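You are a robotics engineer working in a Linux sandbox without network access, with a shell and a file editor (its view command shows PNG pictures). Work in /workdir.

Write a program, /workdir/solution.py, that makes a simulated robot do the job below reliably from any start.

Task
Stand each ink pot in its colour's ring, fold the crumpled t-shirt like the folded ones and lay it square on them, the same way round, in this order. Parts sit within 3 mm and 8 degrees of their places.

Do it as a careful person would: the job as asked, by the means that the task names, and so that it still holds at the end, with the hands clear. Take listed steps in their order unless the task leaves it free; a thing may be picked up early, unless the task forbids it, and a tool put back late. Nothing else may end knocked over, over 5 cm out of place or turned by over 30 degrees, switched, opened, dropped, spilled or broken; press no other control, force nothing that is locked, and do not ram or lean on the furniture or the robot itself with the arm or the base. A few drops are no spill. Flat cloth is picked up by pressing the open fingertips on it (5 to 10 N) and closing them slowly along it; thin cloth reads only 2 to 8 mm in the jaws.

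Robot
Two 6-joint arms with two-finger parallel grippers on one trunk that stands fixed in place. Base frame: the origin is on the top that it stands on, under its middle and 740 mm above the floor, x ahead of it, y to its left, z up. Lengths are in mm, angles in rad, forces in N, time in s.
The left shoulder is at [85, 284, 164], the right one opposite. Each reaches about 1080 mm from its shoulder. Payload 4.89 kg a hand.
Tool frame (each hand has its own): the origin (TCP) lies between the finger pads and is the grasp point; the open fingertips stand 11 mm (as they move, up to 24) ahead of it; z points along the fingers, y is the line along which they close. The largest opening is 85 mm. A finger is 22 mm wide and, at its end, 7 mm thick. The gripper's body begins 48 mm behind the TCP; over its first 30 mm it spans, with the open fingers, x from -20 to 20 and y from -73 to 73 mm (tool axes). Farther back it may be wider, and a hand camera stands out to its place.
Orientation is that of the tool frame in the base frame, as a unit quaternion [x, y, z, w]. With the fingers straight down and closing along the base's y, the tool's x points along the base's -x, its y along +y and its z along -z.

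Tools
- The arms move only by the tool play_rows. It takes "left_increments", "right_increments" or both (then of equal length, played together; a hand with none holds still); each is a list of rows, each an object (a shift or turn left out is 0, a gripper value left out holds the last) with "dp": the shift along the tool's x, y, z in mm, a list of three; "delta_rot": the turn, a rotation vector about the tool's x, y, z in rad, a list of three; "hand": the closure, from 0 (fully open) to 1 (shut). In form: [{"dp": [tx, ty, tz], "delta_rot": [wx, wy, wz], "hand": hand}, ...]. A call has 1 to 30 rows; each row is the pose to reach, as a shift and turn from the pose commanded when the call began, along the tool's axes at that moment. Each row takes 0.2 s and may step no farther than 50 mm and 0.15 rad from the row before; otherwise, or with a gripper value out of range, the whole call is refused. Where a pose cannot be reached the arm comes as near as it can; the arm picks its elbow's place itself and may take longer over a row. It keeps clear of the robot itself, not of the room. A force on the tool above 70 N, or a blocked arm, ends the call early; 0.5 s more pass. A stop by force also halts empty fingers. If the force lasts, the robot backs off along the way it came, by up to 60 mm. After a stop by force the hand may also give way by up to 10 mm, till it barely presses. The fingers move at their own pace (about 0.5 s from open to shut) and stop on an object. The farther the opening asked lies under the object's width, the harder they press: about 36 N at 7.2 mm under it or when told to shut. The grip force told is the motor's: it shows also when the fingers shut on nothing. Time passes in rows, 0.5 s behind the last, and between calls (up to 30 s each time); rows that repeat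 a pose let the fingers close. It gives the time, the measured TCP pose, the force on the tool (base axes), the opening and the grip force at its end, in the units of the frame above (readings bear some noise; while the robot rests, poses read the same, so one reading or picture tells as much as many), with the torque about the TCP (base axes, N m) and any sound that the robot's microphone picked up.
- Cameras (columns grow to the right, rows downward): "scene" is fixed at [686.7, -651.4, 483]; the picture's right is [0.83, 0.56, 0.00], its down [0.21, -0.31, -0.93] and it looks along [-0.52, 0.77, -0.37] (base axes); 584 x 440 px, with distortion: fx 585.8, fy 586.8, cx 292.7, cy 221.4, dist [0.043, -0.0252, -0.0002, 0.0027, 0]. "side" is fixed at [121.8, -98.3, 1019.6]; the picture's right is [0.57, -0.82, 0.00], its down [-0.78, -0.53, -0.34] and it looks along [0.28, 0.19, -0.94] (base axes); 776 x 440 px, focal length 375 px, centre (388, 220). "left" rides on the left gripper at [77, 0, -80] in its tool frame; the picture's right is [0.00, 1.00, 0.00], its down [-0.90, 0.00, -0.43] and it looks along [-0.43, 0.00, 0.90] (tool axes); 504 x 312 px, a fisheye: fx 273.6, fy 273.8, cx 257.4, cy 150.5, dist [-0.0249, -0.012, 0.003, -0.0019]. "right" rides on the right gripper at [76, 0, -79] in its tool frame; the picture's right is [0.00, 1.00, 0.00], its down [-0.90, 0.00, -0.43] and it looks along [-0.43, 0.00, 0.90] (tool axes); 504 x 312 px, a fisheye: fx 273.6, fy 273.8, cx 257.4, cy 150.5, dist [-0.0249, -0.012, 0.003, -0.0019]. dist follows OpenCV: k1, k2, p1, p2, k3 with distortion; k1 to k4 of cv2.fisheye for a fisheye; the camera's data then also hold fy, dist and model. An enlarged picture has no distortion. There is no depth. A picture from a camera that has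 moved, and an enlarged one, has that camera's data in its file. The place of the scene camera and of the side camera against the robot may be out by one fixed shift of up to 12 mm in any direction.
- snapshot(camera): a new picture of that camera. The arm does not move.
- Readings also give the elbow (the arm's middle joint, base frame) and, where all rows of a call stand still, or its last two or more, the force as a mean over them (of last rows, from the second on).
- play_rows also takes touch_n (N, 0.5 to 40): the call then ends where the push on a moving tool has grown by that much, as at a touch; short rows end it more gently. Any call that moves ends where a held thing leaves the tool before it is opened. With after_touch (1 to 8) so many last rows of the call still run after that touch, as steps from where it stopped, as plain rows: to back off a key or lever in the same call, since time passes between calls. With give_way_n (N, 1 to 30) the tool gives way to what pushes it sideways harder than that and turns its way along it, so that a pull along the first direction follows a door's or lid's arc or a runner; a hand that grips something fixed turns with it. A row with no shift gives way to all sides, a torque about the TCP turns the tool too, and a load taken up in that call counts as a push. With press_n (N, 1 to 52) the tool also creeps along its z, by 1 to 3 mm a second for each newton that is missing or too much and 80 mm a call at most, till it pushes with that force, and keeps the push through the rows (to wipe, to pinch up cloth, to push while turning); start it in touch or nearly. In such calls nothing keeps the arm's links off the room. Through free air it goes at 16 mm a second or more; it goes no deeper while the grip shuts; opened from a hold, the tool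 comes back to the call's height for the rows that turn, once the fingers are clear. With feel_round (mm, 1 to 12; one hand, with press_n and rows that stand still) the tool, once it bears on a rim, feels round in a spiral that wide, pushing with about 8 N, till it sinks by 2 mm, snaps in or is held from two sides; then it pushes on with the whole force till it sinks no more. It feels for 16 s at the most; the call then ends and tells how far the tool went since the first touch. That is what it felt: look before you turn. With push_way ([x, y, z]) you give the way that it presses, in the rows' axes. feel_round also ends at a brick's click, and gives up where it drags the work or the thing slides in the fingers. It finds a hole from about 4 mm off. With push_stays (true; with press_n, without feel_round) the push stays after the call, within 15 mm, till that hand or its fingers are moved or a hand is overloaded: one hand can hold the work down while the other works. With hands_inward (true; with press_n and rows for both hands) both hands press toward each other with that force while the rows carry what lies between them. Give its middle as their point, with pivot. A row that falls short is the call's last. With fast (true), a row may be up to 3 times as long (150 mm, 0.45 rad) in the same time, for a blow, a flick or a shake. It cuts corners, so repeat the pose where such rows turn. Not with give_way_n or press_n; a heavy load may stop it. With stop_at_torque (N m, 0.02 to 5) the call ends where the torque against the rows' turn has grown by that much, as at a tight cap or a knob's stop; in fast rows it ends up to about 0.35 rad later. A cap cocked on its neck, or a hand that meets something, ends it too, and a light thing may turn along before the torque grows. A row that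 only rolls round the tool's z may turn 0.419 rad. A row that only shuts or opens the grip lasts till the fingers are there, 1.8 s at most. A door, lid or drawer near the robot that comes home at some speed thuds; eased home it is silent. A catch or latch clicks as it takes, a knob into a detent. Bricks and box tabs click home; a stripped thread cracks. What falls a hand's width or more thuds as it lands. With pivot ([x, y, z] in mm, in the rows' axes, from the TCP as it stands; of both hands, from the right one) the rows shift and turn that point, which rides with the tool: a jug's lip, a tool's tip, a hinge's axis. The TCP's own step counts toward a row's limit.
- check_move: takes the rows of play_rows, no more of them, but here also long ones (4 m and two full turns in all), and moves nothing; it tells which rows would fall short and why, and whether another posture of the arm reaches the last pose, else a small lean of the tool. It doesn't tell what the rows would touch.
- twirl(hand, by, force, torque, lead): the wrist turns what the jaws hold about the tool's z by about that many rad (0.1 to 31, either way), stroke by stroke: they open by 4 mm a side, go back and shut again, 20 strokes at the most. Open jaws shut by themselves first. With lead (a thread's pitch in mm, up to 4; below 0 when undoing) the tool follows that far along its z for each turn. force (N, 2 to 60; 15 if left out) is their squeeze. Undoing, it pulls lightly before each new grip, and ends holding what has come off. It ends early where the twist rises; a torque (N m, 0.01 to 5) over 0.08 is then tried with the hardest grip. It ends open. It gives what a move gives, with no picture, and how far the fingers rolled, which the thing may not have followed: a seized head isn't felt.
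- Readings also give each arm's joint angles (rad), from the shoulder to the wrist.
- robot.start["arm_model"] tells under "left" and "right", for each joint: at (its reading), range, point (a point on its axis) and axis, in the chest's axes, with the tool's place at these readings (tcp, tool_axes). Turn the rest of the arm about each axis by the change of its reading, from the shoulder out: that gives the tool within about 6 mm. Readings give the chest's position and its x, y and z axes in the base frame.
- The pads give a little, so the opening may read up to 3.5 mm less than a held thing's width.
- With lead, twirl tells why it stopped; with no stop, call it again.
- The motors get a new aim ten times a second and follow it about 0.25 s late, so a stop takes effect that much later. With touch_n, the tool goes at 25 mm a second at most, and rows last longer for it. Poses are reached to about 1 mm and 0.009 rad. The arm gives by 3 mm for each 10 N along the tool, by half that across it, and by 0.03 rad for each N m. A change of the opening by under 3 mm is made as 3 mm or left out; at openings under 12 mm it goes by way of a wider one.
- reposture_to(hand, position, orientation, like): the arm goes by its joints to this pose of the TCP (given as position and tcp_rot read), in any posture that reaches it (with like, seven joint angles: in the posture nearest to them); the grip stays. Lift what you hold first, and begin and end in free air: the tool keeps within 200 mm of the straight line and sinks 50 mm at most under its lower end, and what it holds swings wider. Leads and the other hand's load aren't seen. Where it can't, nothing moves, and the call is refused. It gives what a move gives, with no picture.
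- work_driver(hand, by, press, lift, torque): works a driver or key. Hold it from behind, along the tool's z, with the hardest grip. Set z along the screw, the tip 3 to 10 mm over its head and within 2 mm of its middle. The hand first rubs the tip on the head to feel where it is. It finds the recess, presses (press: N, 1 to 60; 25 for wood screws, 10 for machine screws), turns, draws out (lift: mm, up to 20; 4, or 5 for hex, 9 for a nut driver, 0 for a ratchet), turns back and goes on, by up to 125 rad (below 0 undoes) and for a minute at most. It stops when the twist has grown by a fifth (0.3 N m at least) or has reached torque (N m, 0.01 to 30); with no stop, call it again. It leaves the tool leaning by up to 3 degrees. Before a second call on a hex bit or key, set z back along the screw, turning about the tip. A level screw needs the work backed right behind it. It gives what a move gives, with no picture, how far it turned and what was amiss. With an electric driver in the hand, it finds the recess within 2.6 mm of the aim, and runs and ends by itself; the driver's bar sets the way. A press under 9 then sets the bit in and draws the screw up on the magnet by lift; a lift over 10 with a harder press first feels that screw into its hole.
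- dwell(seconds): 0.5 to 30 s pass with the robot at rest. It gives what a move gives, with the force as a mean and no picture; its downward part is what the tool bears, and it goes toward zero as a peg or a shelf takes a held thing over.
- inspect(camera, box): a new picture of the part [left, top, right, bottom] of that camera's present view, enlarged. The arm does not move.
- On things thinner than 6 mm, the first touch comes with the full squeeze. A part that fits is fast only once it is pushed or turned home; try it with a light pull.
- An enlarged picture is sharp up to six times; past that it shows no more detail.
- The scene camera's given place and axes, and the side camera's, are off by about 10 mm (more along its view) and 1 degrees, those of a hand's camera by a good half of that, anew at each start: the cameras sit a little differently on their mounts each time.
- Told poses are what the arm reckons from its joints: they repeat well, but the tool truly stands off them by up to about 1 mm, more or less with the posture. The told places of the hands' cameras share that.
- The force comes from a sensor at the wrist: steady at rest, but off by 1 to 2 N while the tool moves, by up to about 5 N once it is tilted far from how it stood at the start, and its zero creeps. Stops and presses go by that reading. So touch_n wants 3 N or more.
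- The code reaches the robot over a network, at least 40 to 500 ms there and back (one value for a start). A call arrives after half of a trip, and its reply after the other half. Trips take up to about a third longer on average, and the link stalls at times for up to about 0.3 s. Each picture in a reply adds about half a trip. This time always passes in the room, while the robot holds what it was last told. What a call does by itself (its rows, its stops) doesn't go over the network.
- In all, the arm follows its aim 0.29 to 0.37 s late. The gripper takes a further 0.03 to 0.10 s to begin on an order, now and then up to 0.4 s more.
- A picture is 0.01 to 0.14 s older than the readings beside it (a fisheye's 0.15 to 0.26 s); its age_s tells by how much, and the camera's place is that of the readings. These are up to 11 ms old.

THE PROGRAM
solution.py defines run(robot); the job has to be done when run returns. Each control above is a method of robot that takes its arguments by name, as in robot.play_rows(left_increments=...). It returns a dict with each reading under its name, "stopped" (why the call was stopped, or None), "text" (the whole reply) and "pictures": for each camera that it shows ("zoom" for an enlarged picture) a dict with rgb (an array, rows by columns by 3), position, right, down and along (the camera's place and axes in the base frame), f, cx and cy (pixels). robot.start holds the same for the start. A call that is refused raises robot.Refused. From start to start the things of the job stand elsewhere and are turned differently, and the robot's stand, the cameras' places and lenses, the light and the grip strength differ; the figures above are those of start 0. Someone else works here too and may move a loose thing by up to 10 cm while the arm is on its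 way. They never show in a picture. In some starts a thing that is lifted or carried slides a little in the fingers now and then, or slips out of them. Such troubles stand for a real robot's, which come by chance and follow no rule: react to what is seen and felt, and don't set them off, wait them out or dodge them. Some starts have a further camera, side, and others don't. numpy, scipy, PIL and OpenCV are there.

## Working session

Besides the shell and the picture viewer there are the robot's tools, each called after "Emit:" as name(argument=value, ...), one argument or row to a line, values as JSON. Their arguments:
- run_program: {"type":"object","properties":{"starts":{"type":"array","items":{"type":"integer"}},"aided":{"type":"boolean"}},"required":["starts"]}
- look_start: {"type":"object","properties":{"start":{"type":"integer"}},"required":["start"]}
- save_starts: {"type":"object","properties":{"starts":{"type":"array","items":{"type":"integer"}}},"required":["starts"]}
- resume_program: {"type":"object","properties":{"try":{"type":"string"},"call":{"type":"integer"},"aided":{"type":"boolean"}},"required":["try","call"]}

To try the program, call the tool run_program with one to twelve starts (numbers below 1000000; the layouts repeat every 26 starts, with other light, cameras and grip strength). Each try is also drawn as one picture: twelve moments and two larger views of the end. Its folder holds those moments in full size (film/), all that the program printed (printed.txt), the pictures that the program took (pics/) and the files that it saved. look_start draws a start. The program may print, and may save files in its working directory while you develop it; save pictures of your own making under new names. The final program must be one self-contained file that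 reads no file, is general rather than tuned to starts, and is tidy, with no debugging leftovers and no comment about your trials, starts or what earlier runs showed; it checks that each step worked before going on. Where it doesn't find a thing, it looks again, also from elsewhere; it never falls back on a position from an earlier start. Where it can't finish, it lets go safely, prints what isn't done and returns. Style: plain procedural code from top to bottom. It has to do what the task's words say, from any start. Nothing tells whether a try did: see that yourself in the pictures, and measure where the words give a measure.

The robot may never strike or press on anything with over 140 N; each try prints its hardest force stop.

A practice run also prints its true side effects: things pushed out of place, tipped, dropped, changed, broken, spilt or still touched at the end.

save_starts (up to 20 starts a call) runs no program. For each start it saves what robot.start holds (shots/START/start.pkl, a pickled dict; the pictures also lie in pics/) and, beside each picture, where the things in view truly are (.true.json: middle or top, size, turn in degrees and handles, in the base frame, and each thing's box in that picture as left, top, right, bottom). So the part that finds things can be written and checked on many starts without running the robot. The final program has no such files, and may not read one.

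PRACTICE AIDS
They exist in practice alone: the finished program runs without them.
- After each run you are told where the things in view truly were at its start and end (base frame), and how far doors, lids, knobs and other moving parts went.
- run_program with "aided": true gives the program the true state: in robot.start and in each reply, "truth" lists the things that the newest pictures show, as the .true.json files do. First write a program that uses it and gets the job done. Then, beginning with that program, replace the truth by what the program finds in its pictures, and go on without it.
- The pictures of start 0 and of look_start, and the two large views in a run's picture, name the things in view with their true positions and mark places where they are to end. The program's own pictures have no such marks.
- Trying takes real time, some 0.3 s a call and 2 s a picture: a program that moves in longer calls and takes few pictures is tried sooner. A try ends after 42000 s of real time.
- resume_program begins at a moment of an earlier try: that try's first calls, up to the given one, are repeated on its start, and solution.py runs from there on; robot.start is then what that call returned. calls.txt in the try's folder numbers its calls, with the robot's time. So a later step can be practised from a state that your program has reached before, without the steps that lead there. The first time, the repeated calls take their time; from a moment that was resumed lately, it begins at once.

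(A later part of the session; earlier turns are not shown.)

```bash
cd /workdir; cat src/30_see.py src/40_room.py src/50_pots.py
```

```text
# ---------------------------------------------------------------- pictures

def project(picture, points):
    """Pixels (column, row) at which these points show."""
    d = np.asarray(points, float) - picture['position']
    x, y, z = d @ picture['right'], d @ picture['down'], d @ picture['along']
    if picture.get('model') == 'fisheye':
        k, r = picture['dist'], np.hypot(x, y) + 1e-9
        t = np.minimum(np.arctan2(r, z), 1.35)
        scale = t * (1 + k[0] * t ** 2 + k[1] * t ** 4 + k[2] * t ** 6 + k[3] * t ** 8) / r
    else:
        scale = 1 / np.maximum(z, 1.)
    return np.stack([picture['cx'] + picture['f'] * x * scale, picture['cy'] + picture.get('fy', picture['f']) * y * scale], -1)


def rays(picture, pixels):
    pixels = np.asarray(pixels, float)
    x = (pixels[..., 0] - picture['cx']) / picture['f']
    y = (pixels[..., 1] - picture['cy']) / picture.get('fy', picture['f'])
    z = np.ones_like(x)
    if picture.get('model') == 'fisheye':
        k, r = picture['dist'], np.hypot(x, y) + 1e-9
        t = r
        for _ in range(8):
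            t = r / (1 + k[0] * t ** 2 + k[1] * t ** 4 + k[2] * t ** 6 + k[3] * t ** 8)
        x, y, z = x * np.sin(t) / r, y * np.sin(t) / r, np.cos(t)
    d = x[..., None] * picture['right'] + y[..., None] * picture['down'] + z[..., None] * picture['along']
    return d / np.linalg.norm(d, axis=-1, keepdims=True)


def on_plane(picture, pixels, z):
    d = rays(picture, pixels)
    return picture['position'] + d * (z - picture['position'][2]) / np.minimum(d[..., 2:], -1e-3)


def mounted(picture, mount):
    """The picture with its camera where it truly sits: `mount` is its shift (mm) and turn (degrees) in the tool's axes."""
    R, told = picture['tool'][1], picture['told']
    turn = R @ Rotation.from_rotvec(np.radians(mount[3:])).as_matrix() @ R.T
    return dict(picture, position=told[0] + R @ mount[:3], right=turn @ told[1], down=turn @ told[2], along=turn @ told[3])


def take(hand, box=None):
    """A picture of that hand's camera (enlarged, with a box), with a mask of what the robot leaves clear in it."""
    robot = STATE['robot']
    reply = robot.snapshot(camera=hand) if box is None else robot.inspect(camera=hand, box=box)
    STATE['reading'] = {**STATE['reading'], **reply}
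    picture = reply['pictures'][hand if box is None else 'zoom']
    told = [np.array(picture[key], float) for key in ('position', 'right', 'down', 'along')]
    picture = mounted(dict(picture, told=told, tool=pose(hand), hand=hand), STATE['mount'][hand])
    picture['clear'] = finger_mask(picture, width(hand)) & arm_mask(picture)
    note_picture(picture, reply)  # DEV
    return picture


def arm_mask(picture):
    height, breadth = picture['rgb'].shape[:2]
    d = rays(picture, np.dstack(np.meshgrid(np.arange(1, breadth, 3), np.arange(1, height, 3))))
    balls = np.vstack([TRUNK_BALLS] + [arm_balls(hand, *pose(hand))[0][0, :14 if hand == picture['hand'] else None] for hand in HANDS])
    toward = balls[:, :3] - picture['position']
    hidden = (d @ toward.T > np.sqrt(np.maximum((toward ** 2).sum(1) - (balls[:, 3] + 15) ** 2, 0))).any(2)
    return cv2.resize((~hidden).astype(np.uint8), (breadth, height), interpolation=cv2.INTER_NEAREST)


def finger_mask(picture, opening):
    p, R = picture['tool']
    half, tip = opening / 2, TIP - 13 * (opening / OPENING) ** 2
    clear = np.ones(picture['rgb'].shape[:2], np.uint8)
    for side in (1, -1):
        corners = [(x, side * y, z) for x in (-14, 14) for y, z in ((half - 3, tip + 3), (half + 13, tip + 3), (half + 26, -28), (half - 3, -28))]
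        links = [(x, side * y, z) for x in (-22, 22) for y, z in ((half + 30, tip - 38), (half - 5, tip - 42), (0, -55), (0, -85), (80, -85))]
        for part in (corners, links):
            pixels = np.clip(project(picture, p + np.array(part) @ R.T), -5000, 5000)
            cv2.fillConvexPoly(clear, cv2.convexHull(pixels.astype(np.int32)), 0)
    return clear


def viewpoint(hand, target, yaw, height, lead=0.):
    """A pose whose camera sees `target` from this far, from as straight above as the arm allows, and what it costs.
    The picture's lower edge is toward `yaw`; the target shows `lead` degrees above its middle."""
    slants = np.array([0, 10, -10, 20, -20, 30, 40, 50, 60])
    sights = np.array([at(np.sin(slant) * direction(outward(hand, target)), -np.cos(slant)) for slant in np.radians(slants)])
    R = np.array([tilt_to(sight) for sight in sights]) @ down(yaw, lead - 25.5)
    p = at(target, 0) - height * sights - R @ [77., 0., -80.]
    cost = abs(slants) + crowding(room_alone(hand, p, R) - 10)
    return cost.min(), (p[cost.argmin()], R[cost.argmin()])


def plan_view(picture, F, us, vs, z):
    """The picture laid onto the level z (rows along u, columns along v), and where it holds anything."""
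    pixels = project(picture, place(F, us[:, None], vs[None], z)).astype(np.float32)
    rgb = cv2.remap(picture['rgb'], pixels[..., 0], pixels[..., 1], cv2.INTER_LINEAR).astype(np.float32)
    return rgb, cv2.remap(picture['clear'], pixels[..., 0], pixels[..., 1], cv2.INTER_NEAREST) > 0


def tints(rgb, blur=1.):
    """Log ratios of red and of blue to green, and the log brightness."""
    logs = np.log(cv2.GaussianBlur(np.asarray(rgb, np.float32), (0, 0), blur) + 6)
    return np.dstack([logs[..., 0] - logs[..., 1], logs[..., 2] - logs[..., 1]]), logs.mean(2)


def commonest(tint):
    counts, a, b = np.histogram2d(tint[:, 0], tint[:, 1], 100, [[-1, 1], [-1, 1]])
    i, j = np.unravel_index(ndimage.gaussian_filter(counts, 1.5).argmax(), counts.shape)
    return np.array([a[i], b[j]]) + 0.01


def disc(radius):
    return cv2.getStructuringElement(cv2.MORPH_ELLIPSE, (2 * int(radius) + 1,) * 2)


def opened(mask, radius):
    return cv2.morphologyEx(mask.astype(np.uint8), cv2.MORPH_OPEN, disc(radius)) > 0


def closed(mask, radius):
    return cv2.morphologyEx(mask.astype(np.uint8), cv2.MORPH_CLOSE, disc(radius)) > 0


def bare_mask(tint, seen):
    """Where the green top shows."""
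    green = -tint.mean(2)
    likely = seen & (tint[..., 0] < 0.05) & (green > 0.06)
    usual = np.median(green[likely]) if likely.any() else 1.
    return seen & (tint[..., 0] < 0.08) & (green > usual / 2) & (green < usual + 0.16)


def cloth_mask(rgb, seen, step):
    """Pale cloth on the green top; doubtful pixels go to the side that no sharp edge parts them from. step: mm a pixel."""
    tint, light = tints(rgb, max(1.5 / step, 0.6))
    green = seen & (tint[..., 0] < -0.12) & (light > 3)
    if not green.any():
        return green
    table, floor = commonest(tint[green]), np.median(light[green])
    pale = seen & (np.linalg.norm(tint - table, axis=2) > 0.14) & (np.abs(tint - [0.04, -0.07]).max(2) < 0.16) & (light > floor - 0.1)
    if not pale.any():
        return pale
    cloth = np.median(tint[pale], 0)
    along = (tint - table) @ (cloth - table) / np.sum((cloth - table) ** 2)
    apart = np.linalg.norm(tint - cloth, axis=2)
    marks = np.zeros(seen.shape, np.int32)
    marks[opened((along < 0.4) & (np.linalg.norm(tint - table, axis=2) < apart), 4 / step) | opened(apart > 0.25, 11 / step)
          | opened(light < floor - 0.7, 5 / step) | ~seen] = 1
    marks[opened(seen & (along > 0.85) & (apart < 0.12) & (light > floor - 0.25), 4 / step)] = 2
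    flooded = cv2.watershed((255 * np.sqrt(cv2.GaussianBlur(rgb, (0, 0), max(1 / step, 0.5)) / 255)).astype(np.uint8), marks)
    mask = (flooded == 2) | ((flooded < 0) & (along > 0.6) & seen)
    return opened(ndimage.binary_fill_holes(closed(mask, 3 / step)), 4 / step)


def fit_round(picture, guess, circles, reach):
    """Where an upright round thing stands, from the colour steps along its outline. circles: (radius, z) of its top rim and,
    for a cylinder, of its foot. Looks within `reach` of the guess. Returns the place and the share of the outline that agrees."""
    top, step = circles[0][1], 0.5
    offsets = np.arange(-60 - reach, 60 + reach, step)
    rgb, seen = plan_view(picture, frame(guess, 0), offsets, offsets, top)
    image = np.sqrt(cv2.GaussianBlur(rgb, (0, 0), 1.2))
    normals = direction(np.arange(0, 360, 6))
    eye = picture['position']

    def outline(middle):
        rims = np.array([eye[:2] + (middle + radius * normals - eye[:2]) * (eye[2] - top) / (eye[2] - z) for radius, z in circles])
        return rims[(rims * normals).sum(2).argmax(0), np.arange(len(normals))]

    def steps(points, apart):
        cells = [((points + side * apart * normals - guess[:2] - offsets[0]) / step).astype(np.float32) for side in (1, -1)]
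        a, b = [cv2.remap(image, c[..., 1], c[..., 0], cv2.INTER_LINEAR) for c in cells]
        return np.linalg.norm(a - b, axis=-1) * np.minimum(*[cv2.remap(seen.astype(np.uint8), c[..., 1], c[..., 0], cv2.INTER_NEAREST) for c in cells])

    shifts = place(BASE, *np.meshgrid(*[np.arange(-reach, reach + 0.1, 1.)] * 2))[..., :2].reshape(-1, 2)
    middle = guess[:2] + shifts[np.minimum(steps(outline(guess[:2]) + shifts[:, None], 2.3), 4.).mean(1).argmax()]
    out = np.arange(-3, 3.01, 0.25)
    for _ in range(3):
        profile = steps(outline(middle) + out[:, None, None] * normals, 1.)
        peak = np.maximum(profile - 0.7 * profile.max(0), 0) + 1e-9
        edge, weight = out @ peak / peak.sum(0), np.clip(profile.max(0) - 0.4, 0, 1)
        fit = optimize.least_squares(lambda q: np.r_[weight * (normals @ q[:2] + q[2] - edge), 0.3 * q], np.zeros(3), loss='cauchy', f_scale=0.4).x
        middle = middle + fit[:2]
    log('   round', middle, 'grow', fit[2] * 10, 'share', 100 * np.mean((abs(edge - fit[2]) < 1) & (weight > 0.3)))  # DEV
    return middle, np.mean((abs(edge - fit[2]) < 1) & (weight > 0.3))


# ---------------------------------------------------------------- the table and what is on it

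BASE = frame((0, 0), 0)
CELL = 4.
MAP_X, MAP_Y = np.arange(-400, 1400, CELL), np.arange(-1000, 1200, CELL)
MAP = place(BASE, MAP_X[:, None], MAP_Y[None])[..., :2]
RACK_HALF = np.array([140., 32.])
SILL = 70.                           # kept clear of a wall behind the arms, for what may stick out of it


def overview(pictures):
    """A map from several pictures: where the bare top shows, what was seen at all, and how much redder than blue it is."""
    bare, warmth, nearest = np.zeros(MAP.shape[:2], bool), np.zeros(MAP.shape[:2]), np.full(MAP.shape[:2], 1000.)
    for picture in pictures:
        rgb, seen = plan_view(picture, BASE, MAP_X, MAP_Y, 5.)
        tint, _ = tints(rgb, 0.8)
        away = np.linalg.norm(MAP - picture['position'][:2], axis=2)
        better = ndimage.binary_erosion(seen, iterations=3) & (away < nearest)
        bare[better], warmth[better], nearest[better] = bare_mask(tint, seen)[better], (tint[..., 0] - tint[..., 1])[better], away[better]
    return bare, nearest < 1000, warmth


def find_edges(bare, seen, warmth):
    """The top's straight edges as (outward normal, distance from the origin), and those of them at which a wall rises."""
    labels, count = ndimage.label(opened(bare, 3))
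    top = np.isin(labels, 1 + np.nonzero(np.bincount(labels.ravel())[1:] * CELL ** 2 > 250 ** 2)[0])
    if not top.any():
        return [], []
    outer = MAP[top & ~ndimage.binary_erosion(top)]
    rim = MAP[top & ndimage.binary_dilation(seen & ~top) & ndimage.binary_erosion(seen, iterations=5)]
    normals = direction(np.arange(0, 360, 0.5))
    limits = np.percentile(outer @ normals.T, 99, axis=0)
    support = (abs(rim @ normals.T - limits) < 10).sum(0).reshape(4, -1)
    best = support.sum(0).argmax()
    edges, walls = [], []
    for k in np.nonzero(support[:, best] * CELL > 200)[0] * support.shape[1] + best:
        along = rim @ normals[k]
        edges.append((normals[k], np.median(along[abs(along - limits[k]) < 14])))
        beyond = seen & (abs(MAP @ normals[k] - edges[-1][1] - 90) < 60)
        if not beyond.any() or np.median(warmth[beyond]) < 0.35:
            walls.append((normals[k], edges[-1][1] - SILL * (normals[k][0] < -0.3)))
    return edges, walls


def on_table(points):
    """How far these points are inside the top's edges."""
    points = np.asarray(points)[..., :2]
    return np.min([limit - points @ normal for normal, limit in STATE['edges']] + [np.full(points.shape[:-1], 1000.)], axis=0)


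def find_rack(things, bare):
    """The frame of the long block that has bare top along both of its sides."""
    offsets = place(BASE, *np.meshgrid(*[np.arange(-44, 45) * CELL] * 2, indexing='ij'))
    best = 0.45, None
    for angle in range(0, 180, 4):
        q = local(frame((0, 0), angle), offsets)
        parts = [(things, (abs(q) < RACK_HALF - 6).all(2))] + [(bare, (abs(q - [0, side * 52]) < [RACK_HALF[0], 8]).all(2)) for side in (1, -1)]
        shares = np.array([cv2.filter2D(mask.astype(np.float32), -1, (part / part.sum()).astype(np.float32)) for mask, part in parts])
        score = shares[0] * np.minimum(shares[1:].min(0) + 0.2, 1)
        if score.max() > best[0]:
            best = score.max(), frame(MAP.reshape(-1, 2)[score.argmax()], angle)
    log('rack', best)  # DEV
    return best[1]


def find_garments(things, seen):
    """The large patches on the top, the squarest first: middle, and whether all of it was in view."""
    labels, count = ndimage.label(opened(things, 6))
    patches = []
    for k in range(1, count + 1):
        points = MAP[labels == k]
        if len(points) * CELL ** 2 > 110 ** 2:
            border = ndimage.binary_dilation(labels == k, iterations=3) & (labels != k)
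            fill = len(points) * CELL ** 2 / np.prod(np.add(cv2.minAreaRect(points.astype(np.float32))[1], CELL))
            patches.append((-fill, *points.mean(0), seen[border].mean() > 0.9, len(points) * CELL ** 2 / 100))
    log('patches', patches)  # DEV
    return [(np.array([x, y]), whole) for _, x, y, whole, _ in sorted(patches)]


def read_overview(pictures):
    """Note the edges and walls; returns the rack's frame and the garments."""
    bare, seen, warmth = overview(pictures)
    STATE['edges'], walls = find_edges(bare, seen, warmth)
    STATE['walls'] = STATE['walls'][:1] + walls
    things = seen & ~bare & (on_table(MAP) > 12)
    rack = find_rack(ndimage.binary_fill_holes(closed(things, 3)), bare)
    if rack is not None:
        things &= outside(MAP, rack, RACK_HALF) > 15
    return rack, find_garments(things, seen)


def survey():
    """Look the top over, from further places while something is missing. Returns the pictures, the rack, the heap and the pile."""
    tag('survey')  # DEV
    views = {hand: viewpoint(hand, target, 0, 590)[1] for hand, target in (('left', (370, 400)), ('right', (340, -180)))}
    travel(views)
    pictures = [take(hand) for hand in HANDS]
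    further = [(800, 550), (650, 50), (250, 650), (350, -550)]
    for attempt in range(6):
        rack, garments = read_overview(pictures)
        log('edges', [(heading(n), d) for n, d in STATE['edges']], 'walls', [(heading(n), d) for n, d in STATE['walls']])  # DEV
        if rack is not None and len(garments) == 2 and all(whole for _, whole in garments):
< truncated lines 286-303 >
... LOOK_HEIGHT = 48., 42., 112., 125.


def ring_places(rack):
    return place(rack, PITCH * (np.arange(RINGS) - (RINGS - 1) / 2), 0)[:, :2]


def find_rings(picture, rack, reach):
    """Ring number -> middle, for the rings that show well near where they are thought to be."""
    fits = [fit_round(picture, ring, [(RING, RACK_TOP)], reach) for ring in ring_places(rack)]
    return {k: middle for k, (middle, share) in enumerate(fits) if share > 0.6}


def rack_through(rings, rack):
    """The rack's frame that best fits these rings; one ring only shifts it."""
    found, expected = np.array(list(rings.values())), ring_places(rack)[list(rings)]
    turn = 0. if len(rings) < 2 else wrap(heading(np.polyfit(list(rings), found, 1)[0]) - rack[2])
    return frame(found.mean(0) + spin(UP, turn)[:2, :2] @ (rack[:2] - expected.mean(0)), rack[2] + turn)


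def calibrate(hand, sights, anchors):
    """Find how the hand's camera sits on its mount from pictures of the rings. sights: (picture, ring number -> middle);
    anchors: where the other hand found the rings. Returns the rings."""
    seen = [(picture, list(rings), project(picture, [at(middle, RACK_TOP) for middle in rings.values()])) for picture, rings in sights]
    known = sorted({k for _, numbers, _ in seen for k in numbers})

    def spots(mount):
        return [dict(zip(numbers, on_plane(mounted(picture, mount), pixels, RACK_TOP)[:, :2])) for picture, numbers, pixels in seen]

    def middles(views):
        return {k: np.mean([view[k] for view in views if k in view], 0) for k in known}

    def misses(mount):
        views = spots(mount)
        mean = middles(views)
        return np.concatenate([view[k] - mean[k] for view in views for k in view] + [0.2 * (mean[k] - anchors[k]) for k in mean if k in anchors]
                              + [0.4 * mount / [5, 5, 5, 0.6, 0.6, 0.6]])

    fit = optimize.least_squares(misses, STATE['mount'][hand], loss='soft_l1', f_scale=0.7)
    log('mount', hand, fit.x[:3], fit.x[3:] * 10, 'rms x10', 10 * np.std(fit.fun[:-6]), [len(numbers) for _, numbers, _ in seen])  # DEV
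    STATE['mount'][hand] = fit.x
    return middles(spots(fit.x))


def study_rack(hand, rack, anchors):
    """Look at the rings from three sides, which places them and shows how the camera sits. Returns the rings and the pictures."""
    tag('rack' + hand[0])  # DEV
    sights = []
    for turn, ranges in ((0, (400, 500, 600)), (70, (220, 320, 450, 580)), (-70, (220, 320, 450, 580)), (35, (300, 450)), (-35, (300, 450))):
        views = [viewpoint(hand, rack, outward(hand, rack) + turn, away, 12) for away in ranges]
        views = [view for cost, view in views if cost < 90]
        if len(sights) == 3 or not views:
            continue
        travel_alone(hand, views[0], opening=OPENING)
        picture = take(hand)
        rings = find_rings(picture, rack, 18)
        if len(rings) > 2:
            sights.append((picture, rings))
            rack = rack if anchors else rack_through(rings, rack)
    if len(sights) < (1 if anchors else 2):
        return {}, []
    return calibrate(hand, sights, anchors), [mounted(picture, STATE['mount'][hand]) for picture, _ in sights]


def hues(picture, rgb):
    """The colours in part of a picture: vivid ones lie on the unit circle, greys in its middle. Also tells what is darker than the top."""
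    all_tints, all_lights = tints(picture['rgb'])
    bare = bare_mask(all_tints, picture['clear'] > 0)
    bare = bare if bare.any() else ~bare
    tint, light = tints(rgb, 0.7)
    away = tint - np.median(all_tints[bare], 0) - [0.2, 0.1]
    return away / np.maximum(np.linalg.norm(away, axis=2, keepdims=True), 0.5), light < np.median(all_lights[bare]) - 0.25


def ring_colour(pictures, ring):
    offsets = np.arange(-30., 31)
    band = abs(np.hypot(offsets[:, None], offsets) - (RING - 3)) < 1
    views = [(picture, *plan_view(picture, frame(ring, 0), offsets, offsets, RACK_TOP)) for picture in pictures]
    colour = np.median(np.vstack([hues(picture, rgb)[0][band & seen] for picture, rgb, seen in views]), 0)
    return unit(colour) * (np.linalg.norm(colour) > 0.7)


def coloured(picture, colour, middle, offsets, z):
    """Where the picture, laid onto the level z about `middle`, shows this colour, and where it shows anything."""
    rgb, seen = plan_view(picture, frame(middle, 0), offsets, offsets, z)
    hue, dark = hues(picture, rgb)
    return seen & (np.linalg.norm(hue - colour, axis=2) < 0.42 - 0.17 * (not colour.any())) & (dark | colour.any()), seen


def find_pot(picture, colour, near, reach):
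    """Where a pot of this colour stands on the table within `reach` of a place, or None."""
    offsets = np.arange(-reach - 20., reach + 20, 2)
    grid = place(frame(near, 0), offsets[:, None], offsets[None])[..., :2]
    like = coloured(picture, colour, near, offsets, POT_TOP)[0]
    share = cv2.filter2D(like.astype(np.float32), -1, disc(6) / disc(6).sum())
    labels, count = ndimage.label((share > 0.8) & (outside(grid, STATE['rack'], RACK_HALF) > 4) & (on_table(grid) > -10))
    best = 0.55, None
    for k in 1 + np.argsort(-np.bincount(labels.ravel())[1:])[:5]:
        # The cap is the end of the patch that lies farthest from the camera.
        patch = grid[labels == k]
        away = np.linalg.norm(patch - picture['position'][:2], axis=1)
        middle, agreed = fit_round(picture, patch[away > away.max() - 10].mean(0), [(CAP, POT_TOP), (POT_RADIUS, 0)], 9)
        if agreed > best[0] and outside(middle, STATE['rack'], RACK_HALF) > 10:
            best = agreed, middle
    return best[1]


def stands_in_ring(picture, colour, ring):
    """Whether a cap of this colour shows over the ring, in a picture taken from the side."""
    offsets = np.arange(-24., 25)
    like, seen = coloured(picture, colour, ring, offsets, POT_TOP + SEAT)
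    cap = seen & (np.hypot(offsets[:, None], offsets) < CAP - 3)
    middle, agreed = fit_round(picture, ring, [(CAP, POT_TOP + SEAT), (POT_RADIUS, RACK_TOP)], 6)
    log('  in ring?', 100 * like[cap].sum() / max(cap.sum(), 1), middle - ring, 100 * agreed)  # DEV
    return cap.sum() > 100 and like[cap].mean() > 0.8 and agreed > 0.5 and distance(middle, ring) < 6


def plan_pot(pot, ring, neighbours, hands):
    """The hand, and its rotations at the pot and at the ring, that leave most room to the fingers and the arm."""
    options = []
    yaws = np.arange(0, 360, 10)
    at_ring = STATE['rack'][2] + np.array([0, 20, -20, 40, -40, 180, 160, 200, 140, 220])
    for hand in hands:
        for pitch in (0, 18, -18):
            costs = []
            for spot, turns in ((pot, yaws), (ring, at_ring)):
                R = np.array([down(yaw, pitch) for yaw in turns])
                room = np.minimum(*[room_alone(hand, np.tile(at(spot, z), (len(R), 1)), R) for z in (GRIP_HEIGHT, LOOK_HEIGHT)])
                costs.append(crowding(room) + abs(wrap(turns - outward(hand, spot))) ** 2 / 1500)
            for n, yaw in enumerate(yaws):
                fingers = [frame(pot + side * (POT_OPENING / 2 + 7) * direction(yaw + 90), yaw) for side in (1, -1)]
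                gap = min((outside(neighbours[:, :2], F, [11, 7]) - neighbours[:, 2]).min() for F in fingers)
                costs[0][n] += max(18 - gap, 0) ** 2 / 3
            total = costs[0][:, None] + costs[1] + abs(wrap(yaws[:, None] - at_ring)) / 20 + abs(wrap(2 * (at_ring - at_ring[0]))) / 10
            i, j = np.unravel_index(total.argmin(), total.shape)
            options.append((total.min() + 2 * abs(pitch) + 25 * (hand != hands[0]), hand, down(yaws[i], pitch), down(at_ring[j], pitch)))
    log('pot plan', [(o[0], o[1][0]) for o in options])  # DEV
    return min(options, key=lambda option: option[0])


def neighbours_of(k, pots, heap):
    """What the fingers must keep off near pot k, as x, y and radius."""
    rack = place(STATE['rack'], *np.meshgrid(np.arange(-130, 131, 20), (-22, 22)), 4.).reshape(-1, 3)
    return np.vstack([rack, np.c_[heap, np.full(len(heap), 4.)]] + [at(pot, POT_RADIUS) for n, pot in pots.items() if n != k and pot is not None])


def search_pots(hands, colours, pots, wanted):
    """Look about the rack, from place after place, till the wanted pots are found."""
    tag('search')  # DEV
    for u, v in ((0, 0), (0, 170), (0, -170), (-170, 100), (170, 100), (-170, -100), (170, -100)):
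        target = place(STATE['rack'], u, v)
        cost, view, hand = min(((*viewpoint(hand, target, outward(hand, target), 400, 12), hand) for hand in hands), key=lambda o: o[0])
        if all(pots[k] is not None for k in wanted):
            return
        if cost < 90:
            travel_alone(hand, view, opening=OPENING)
            picture = take(hand)
            pots.update({k: find_pot(picture, colours[k], target, 350) for k in wanted if pots[k] is None})


def pick_pot(k, hands, colours, pots, heap):
    """Close in on pot k, looking again on the way, and grip it. Returns the hand and its rotation for the ring, or None."""
    tag('pot')  # DEV
    cost, hand, R, R_ring = plan_pot(pots[k], ring_places(STATE['rack'])[k], neighbours_of(k, pots, heap), hands)
    if cost > 400:
        raise GiveUp('an ink pot is out of reach')
    travel_alone(hand, (at(pots[k], LOOK_HEIGHT), R), CARRY_HEIGHT, POT_OPENING)
    for height in (GRIP_HEIGHT + 40, GRIP_HEIGHT):
        picture, expected = take(hand), pots[k]
        pots[k] = find_pot(picture, colours[k], expected, 130)
        log('pot', k, pots[k], 'truth', dev_pot(pots[k]))  # DEV
        if pots[k] is None or distance(pots[k], expected) > 15:
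            move({hand: [(at(pose(hand)[0], LOOK_HEIGHT), R)]})
            return None
        over = at(pots[k], pose(hand)[0][2]), R
        if height > GRIP_HEIGHT:
            why = move({hand: [over, (at(pots[k], height), R), (at(pots[k], height), R)]}, 30)
        else:
            why = move({hand: [over, (at(pots[k], height), R)]}, 14, touch_n=6)
        if why:
            break
    if not why:
        jaws([hand], 0)
    if why or abs(width(hand) - 2 * POT_RADIUS) > 3.5:
        jaws([hand], POT_OPENING)
        move({hand: [(at(pose(hand)[0], LOOK_HEIGHT), R)]})
        return None
    return hand, R_ring


def holds_pot(hand):
    return width(hand) > POT_RADIUS


def seat_pot(hand, k, R):
    """Carry the held pot to ring k and lower it in. Returns whether it went in; the fingers stay shut."""
    tag('ring')  # DEV
    for attempt in range(3):
        ring = ring_places(STATE['rack'])[k]
        if attempt == 0:
            travel_alone(hand, (at(ring, LOOK_HEIGHT + 10), R), CARRY_HEIGHT)
        else:
            move({hand: [(at(pose(hand)[0], CARRY_HEIGHT), R), (at(ring, LOOK_HEIGHT + 10), R)]})
        if not holds_pot(hand):
            return False
        ring, agreed = fit_round(take(hand), ring, [(RING, RACK_TOP)], 6)
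        log('ring', k, ring, 'expected', ring_places(STATE['rack'])[k])  # DEV
        if agreed < 0.5:
            refind_rack(hand)
            continue
        seated = GRIP_HEIGHT + SEAT
        move({hand: [(at(ring, seated + 45), R), (at(ring, seated + 30), R)]}, 30)
        move({hand: [(at(ring, seated + 22), R), (at(ring, seated - 8), R)]}, 8, touch_n=6)
        if holds_pot(hand) and pose(hand)[0][2] > seated + 4:
            play({hand: [pose(hand)] * 3}, press_n=10, feel_round=7, push_way=(R.T @ -UP).tolist())
        if pose(hand)[0][2] < seated + 9 or not holds_pot(hand):
            return holds_pot(hand)
    return False


def refind_rack(hand):
    """The rack is not where it was: find it from higher up."""
    tag('rack')  # DEV
    old = STATE['rack']
    travel_alone(hand, viewpoint(hand, old, outward(hand, old), 420, 15)[1], CARRY_HEIGHT)
    picture = take(hand)
    bare, seen, _ = overview([picture])
    rack = find_rack(ndimage.binary_fill_holes(closed(seen & ~bare & (on_table(MAP) > 12), 3)), bare)
    for guess in [old] if rack is None else [frame(rack, old[2] + wrap(2 * (rack[2] - old[2])) / 2), old]:
        rings = find_rings(picture, guess, 16)
        if rings:
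            STATE['rack'] = rack_through(rings, guess)
            return


def put_pot_down(hand, spot):
    R = pose(hand)[1]
    move({hand: [(at(pose(hand)[0], CARRY_HEIGHT), R), (at(spot, CARRY_HEIGHT), R), (at(spot, GRIP_HEIGHT + 30), R)]})
    move({hand: [(at(spot, GRIP_HEIGHT - 6), R)]}, 8, touch_n=5)


def check_pots(hands, colours):
    """The numbers of the rings in which the right pot is seen to stand."""
    tag('check')  # DEV
    standing = set()
    for side in (1, -1):
        target = place(STATE['rack'], 0, side * 200)
        cost, view, hand = min(((*viewpoint(hand, target, STATE['rack'][2] + turn, 360, 9), hand) for hand in hands for turn in (0, 180)), key=lambda o: o[0])
        if cost < 90 and len(standing) < RINGS:
            travel_alone(hand, view, opening=OPENING)
            picture = take(hand)
            standing |= {k for k, ring in enumerate(ring_places(STATE['rack'])) if stands_in_ring(picture, colours[k], ring)}
    return standing


def stand_pots(pictures, rack, heap):
    """Stand each pot in the ring of its colour. Returns how many are not seen in their rings afterwards."""
    hands, anchors, close = [], {}, []
    for hand in sorted(HANDS, key=lambda hand: distance(rack, FOOT[hand])):
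        rings, views = study_rack(hand, rack, anchors)
        if rings and not anchors:
            anchors, rack = rings, rack_through(rings, rack)
        hands, close = hands + [hand] * (len(views) > 1), close + views
    if not anchors:
        raise GiveUp('the rings of the rack were not found')
    STATE['rack'] = rack
    colours = [ring_colour(close, ring) for ring in ring_places(rack)]
    pots = dict.fromkeys(range(RINGS))
    for picture in close + [mounted(picture, STATE['mount'][picture['hand']]) for picture in pictures]:
        pots.update({k: find_pot(picture, colours[k], rack, 400) for k in pots if pots[k] is None})
    log('colours x10', [10 * c for c in colours], 'pots', pots)  # DEV
    for _ in range(2):
        for _ in range(3 * RINGS):
            search_pots(hands, colours, pots, list(pots))
            pots = {k: pot for k, pot in pots.items() if pot is not None}
            if not pots:
                break
            k = max(pots, key=lambda k: min([distance(pots[k], pots[n]) for n in pots if n != k] + [200]))
            grip = pick_pot(k, hands, colours, pots, heap)
            if grip is None:
                continue
            hand, R = grip
            if seat_pot(hand, k, R):
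                del pots[k]
            elif holds_pot(hand):
                put_pot_down(hand, pots[k])
            else:
                pots[k] = None
            p, R = pose(hand)
            move({hand: [(p, R), (at(p, max(p[2], LOOK_HEIGHT)), R)]}, openings={hand: POT_OPENING})
        pots = dict.fromkeys(set(range(RINGS)) - check_pots(hands, colours))
        if not pots:
            break
    return len(pots)
```

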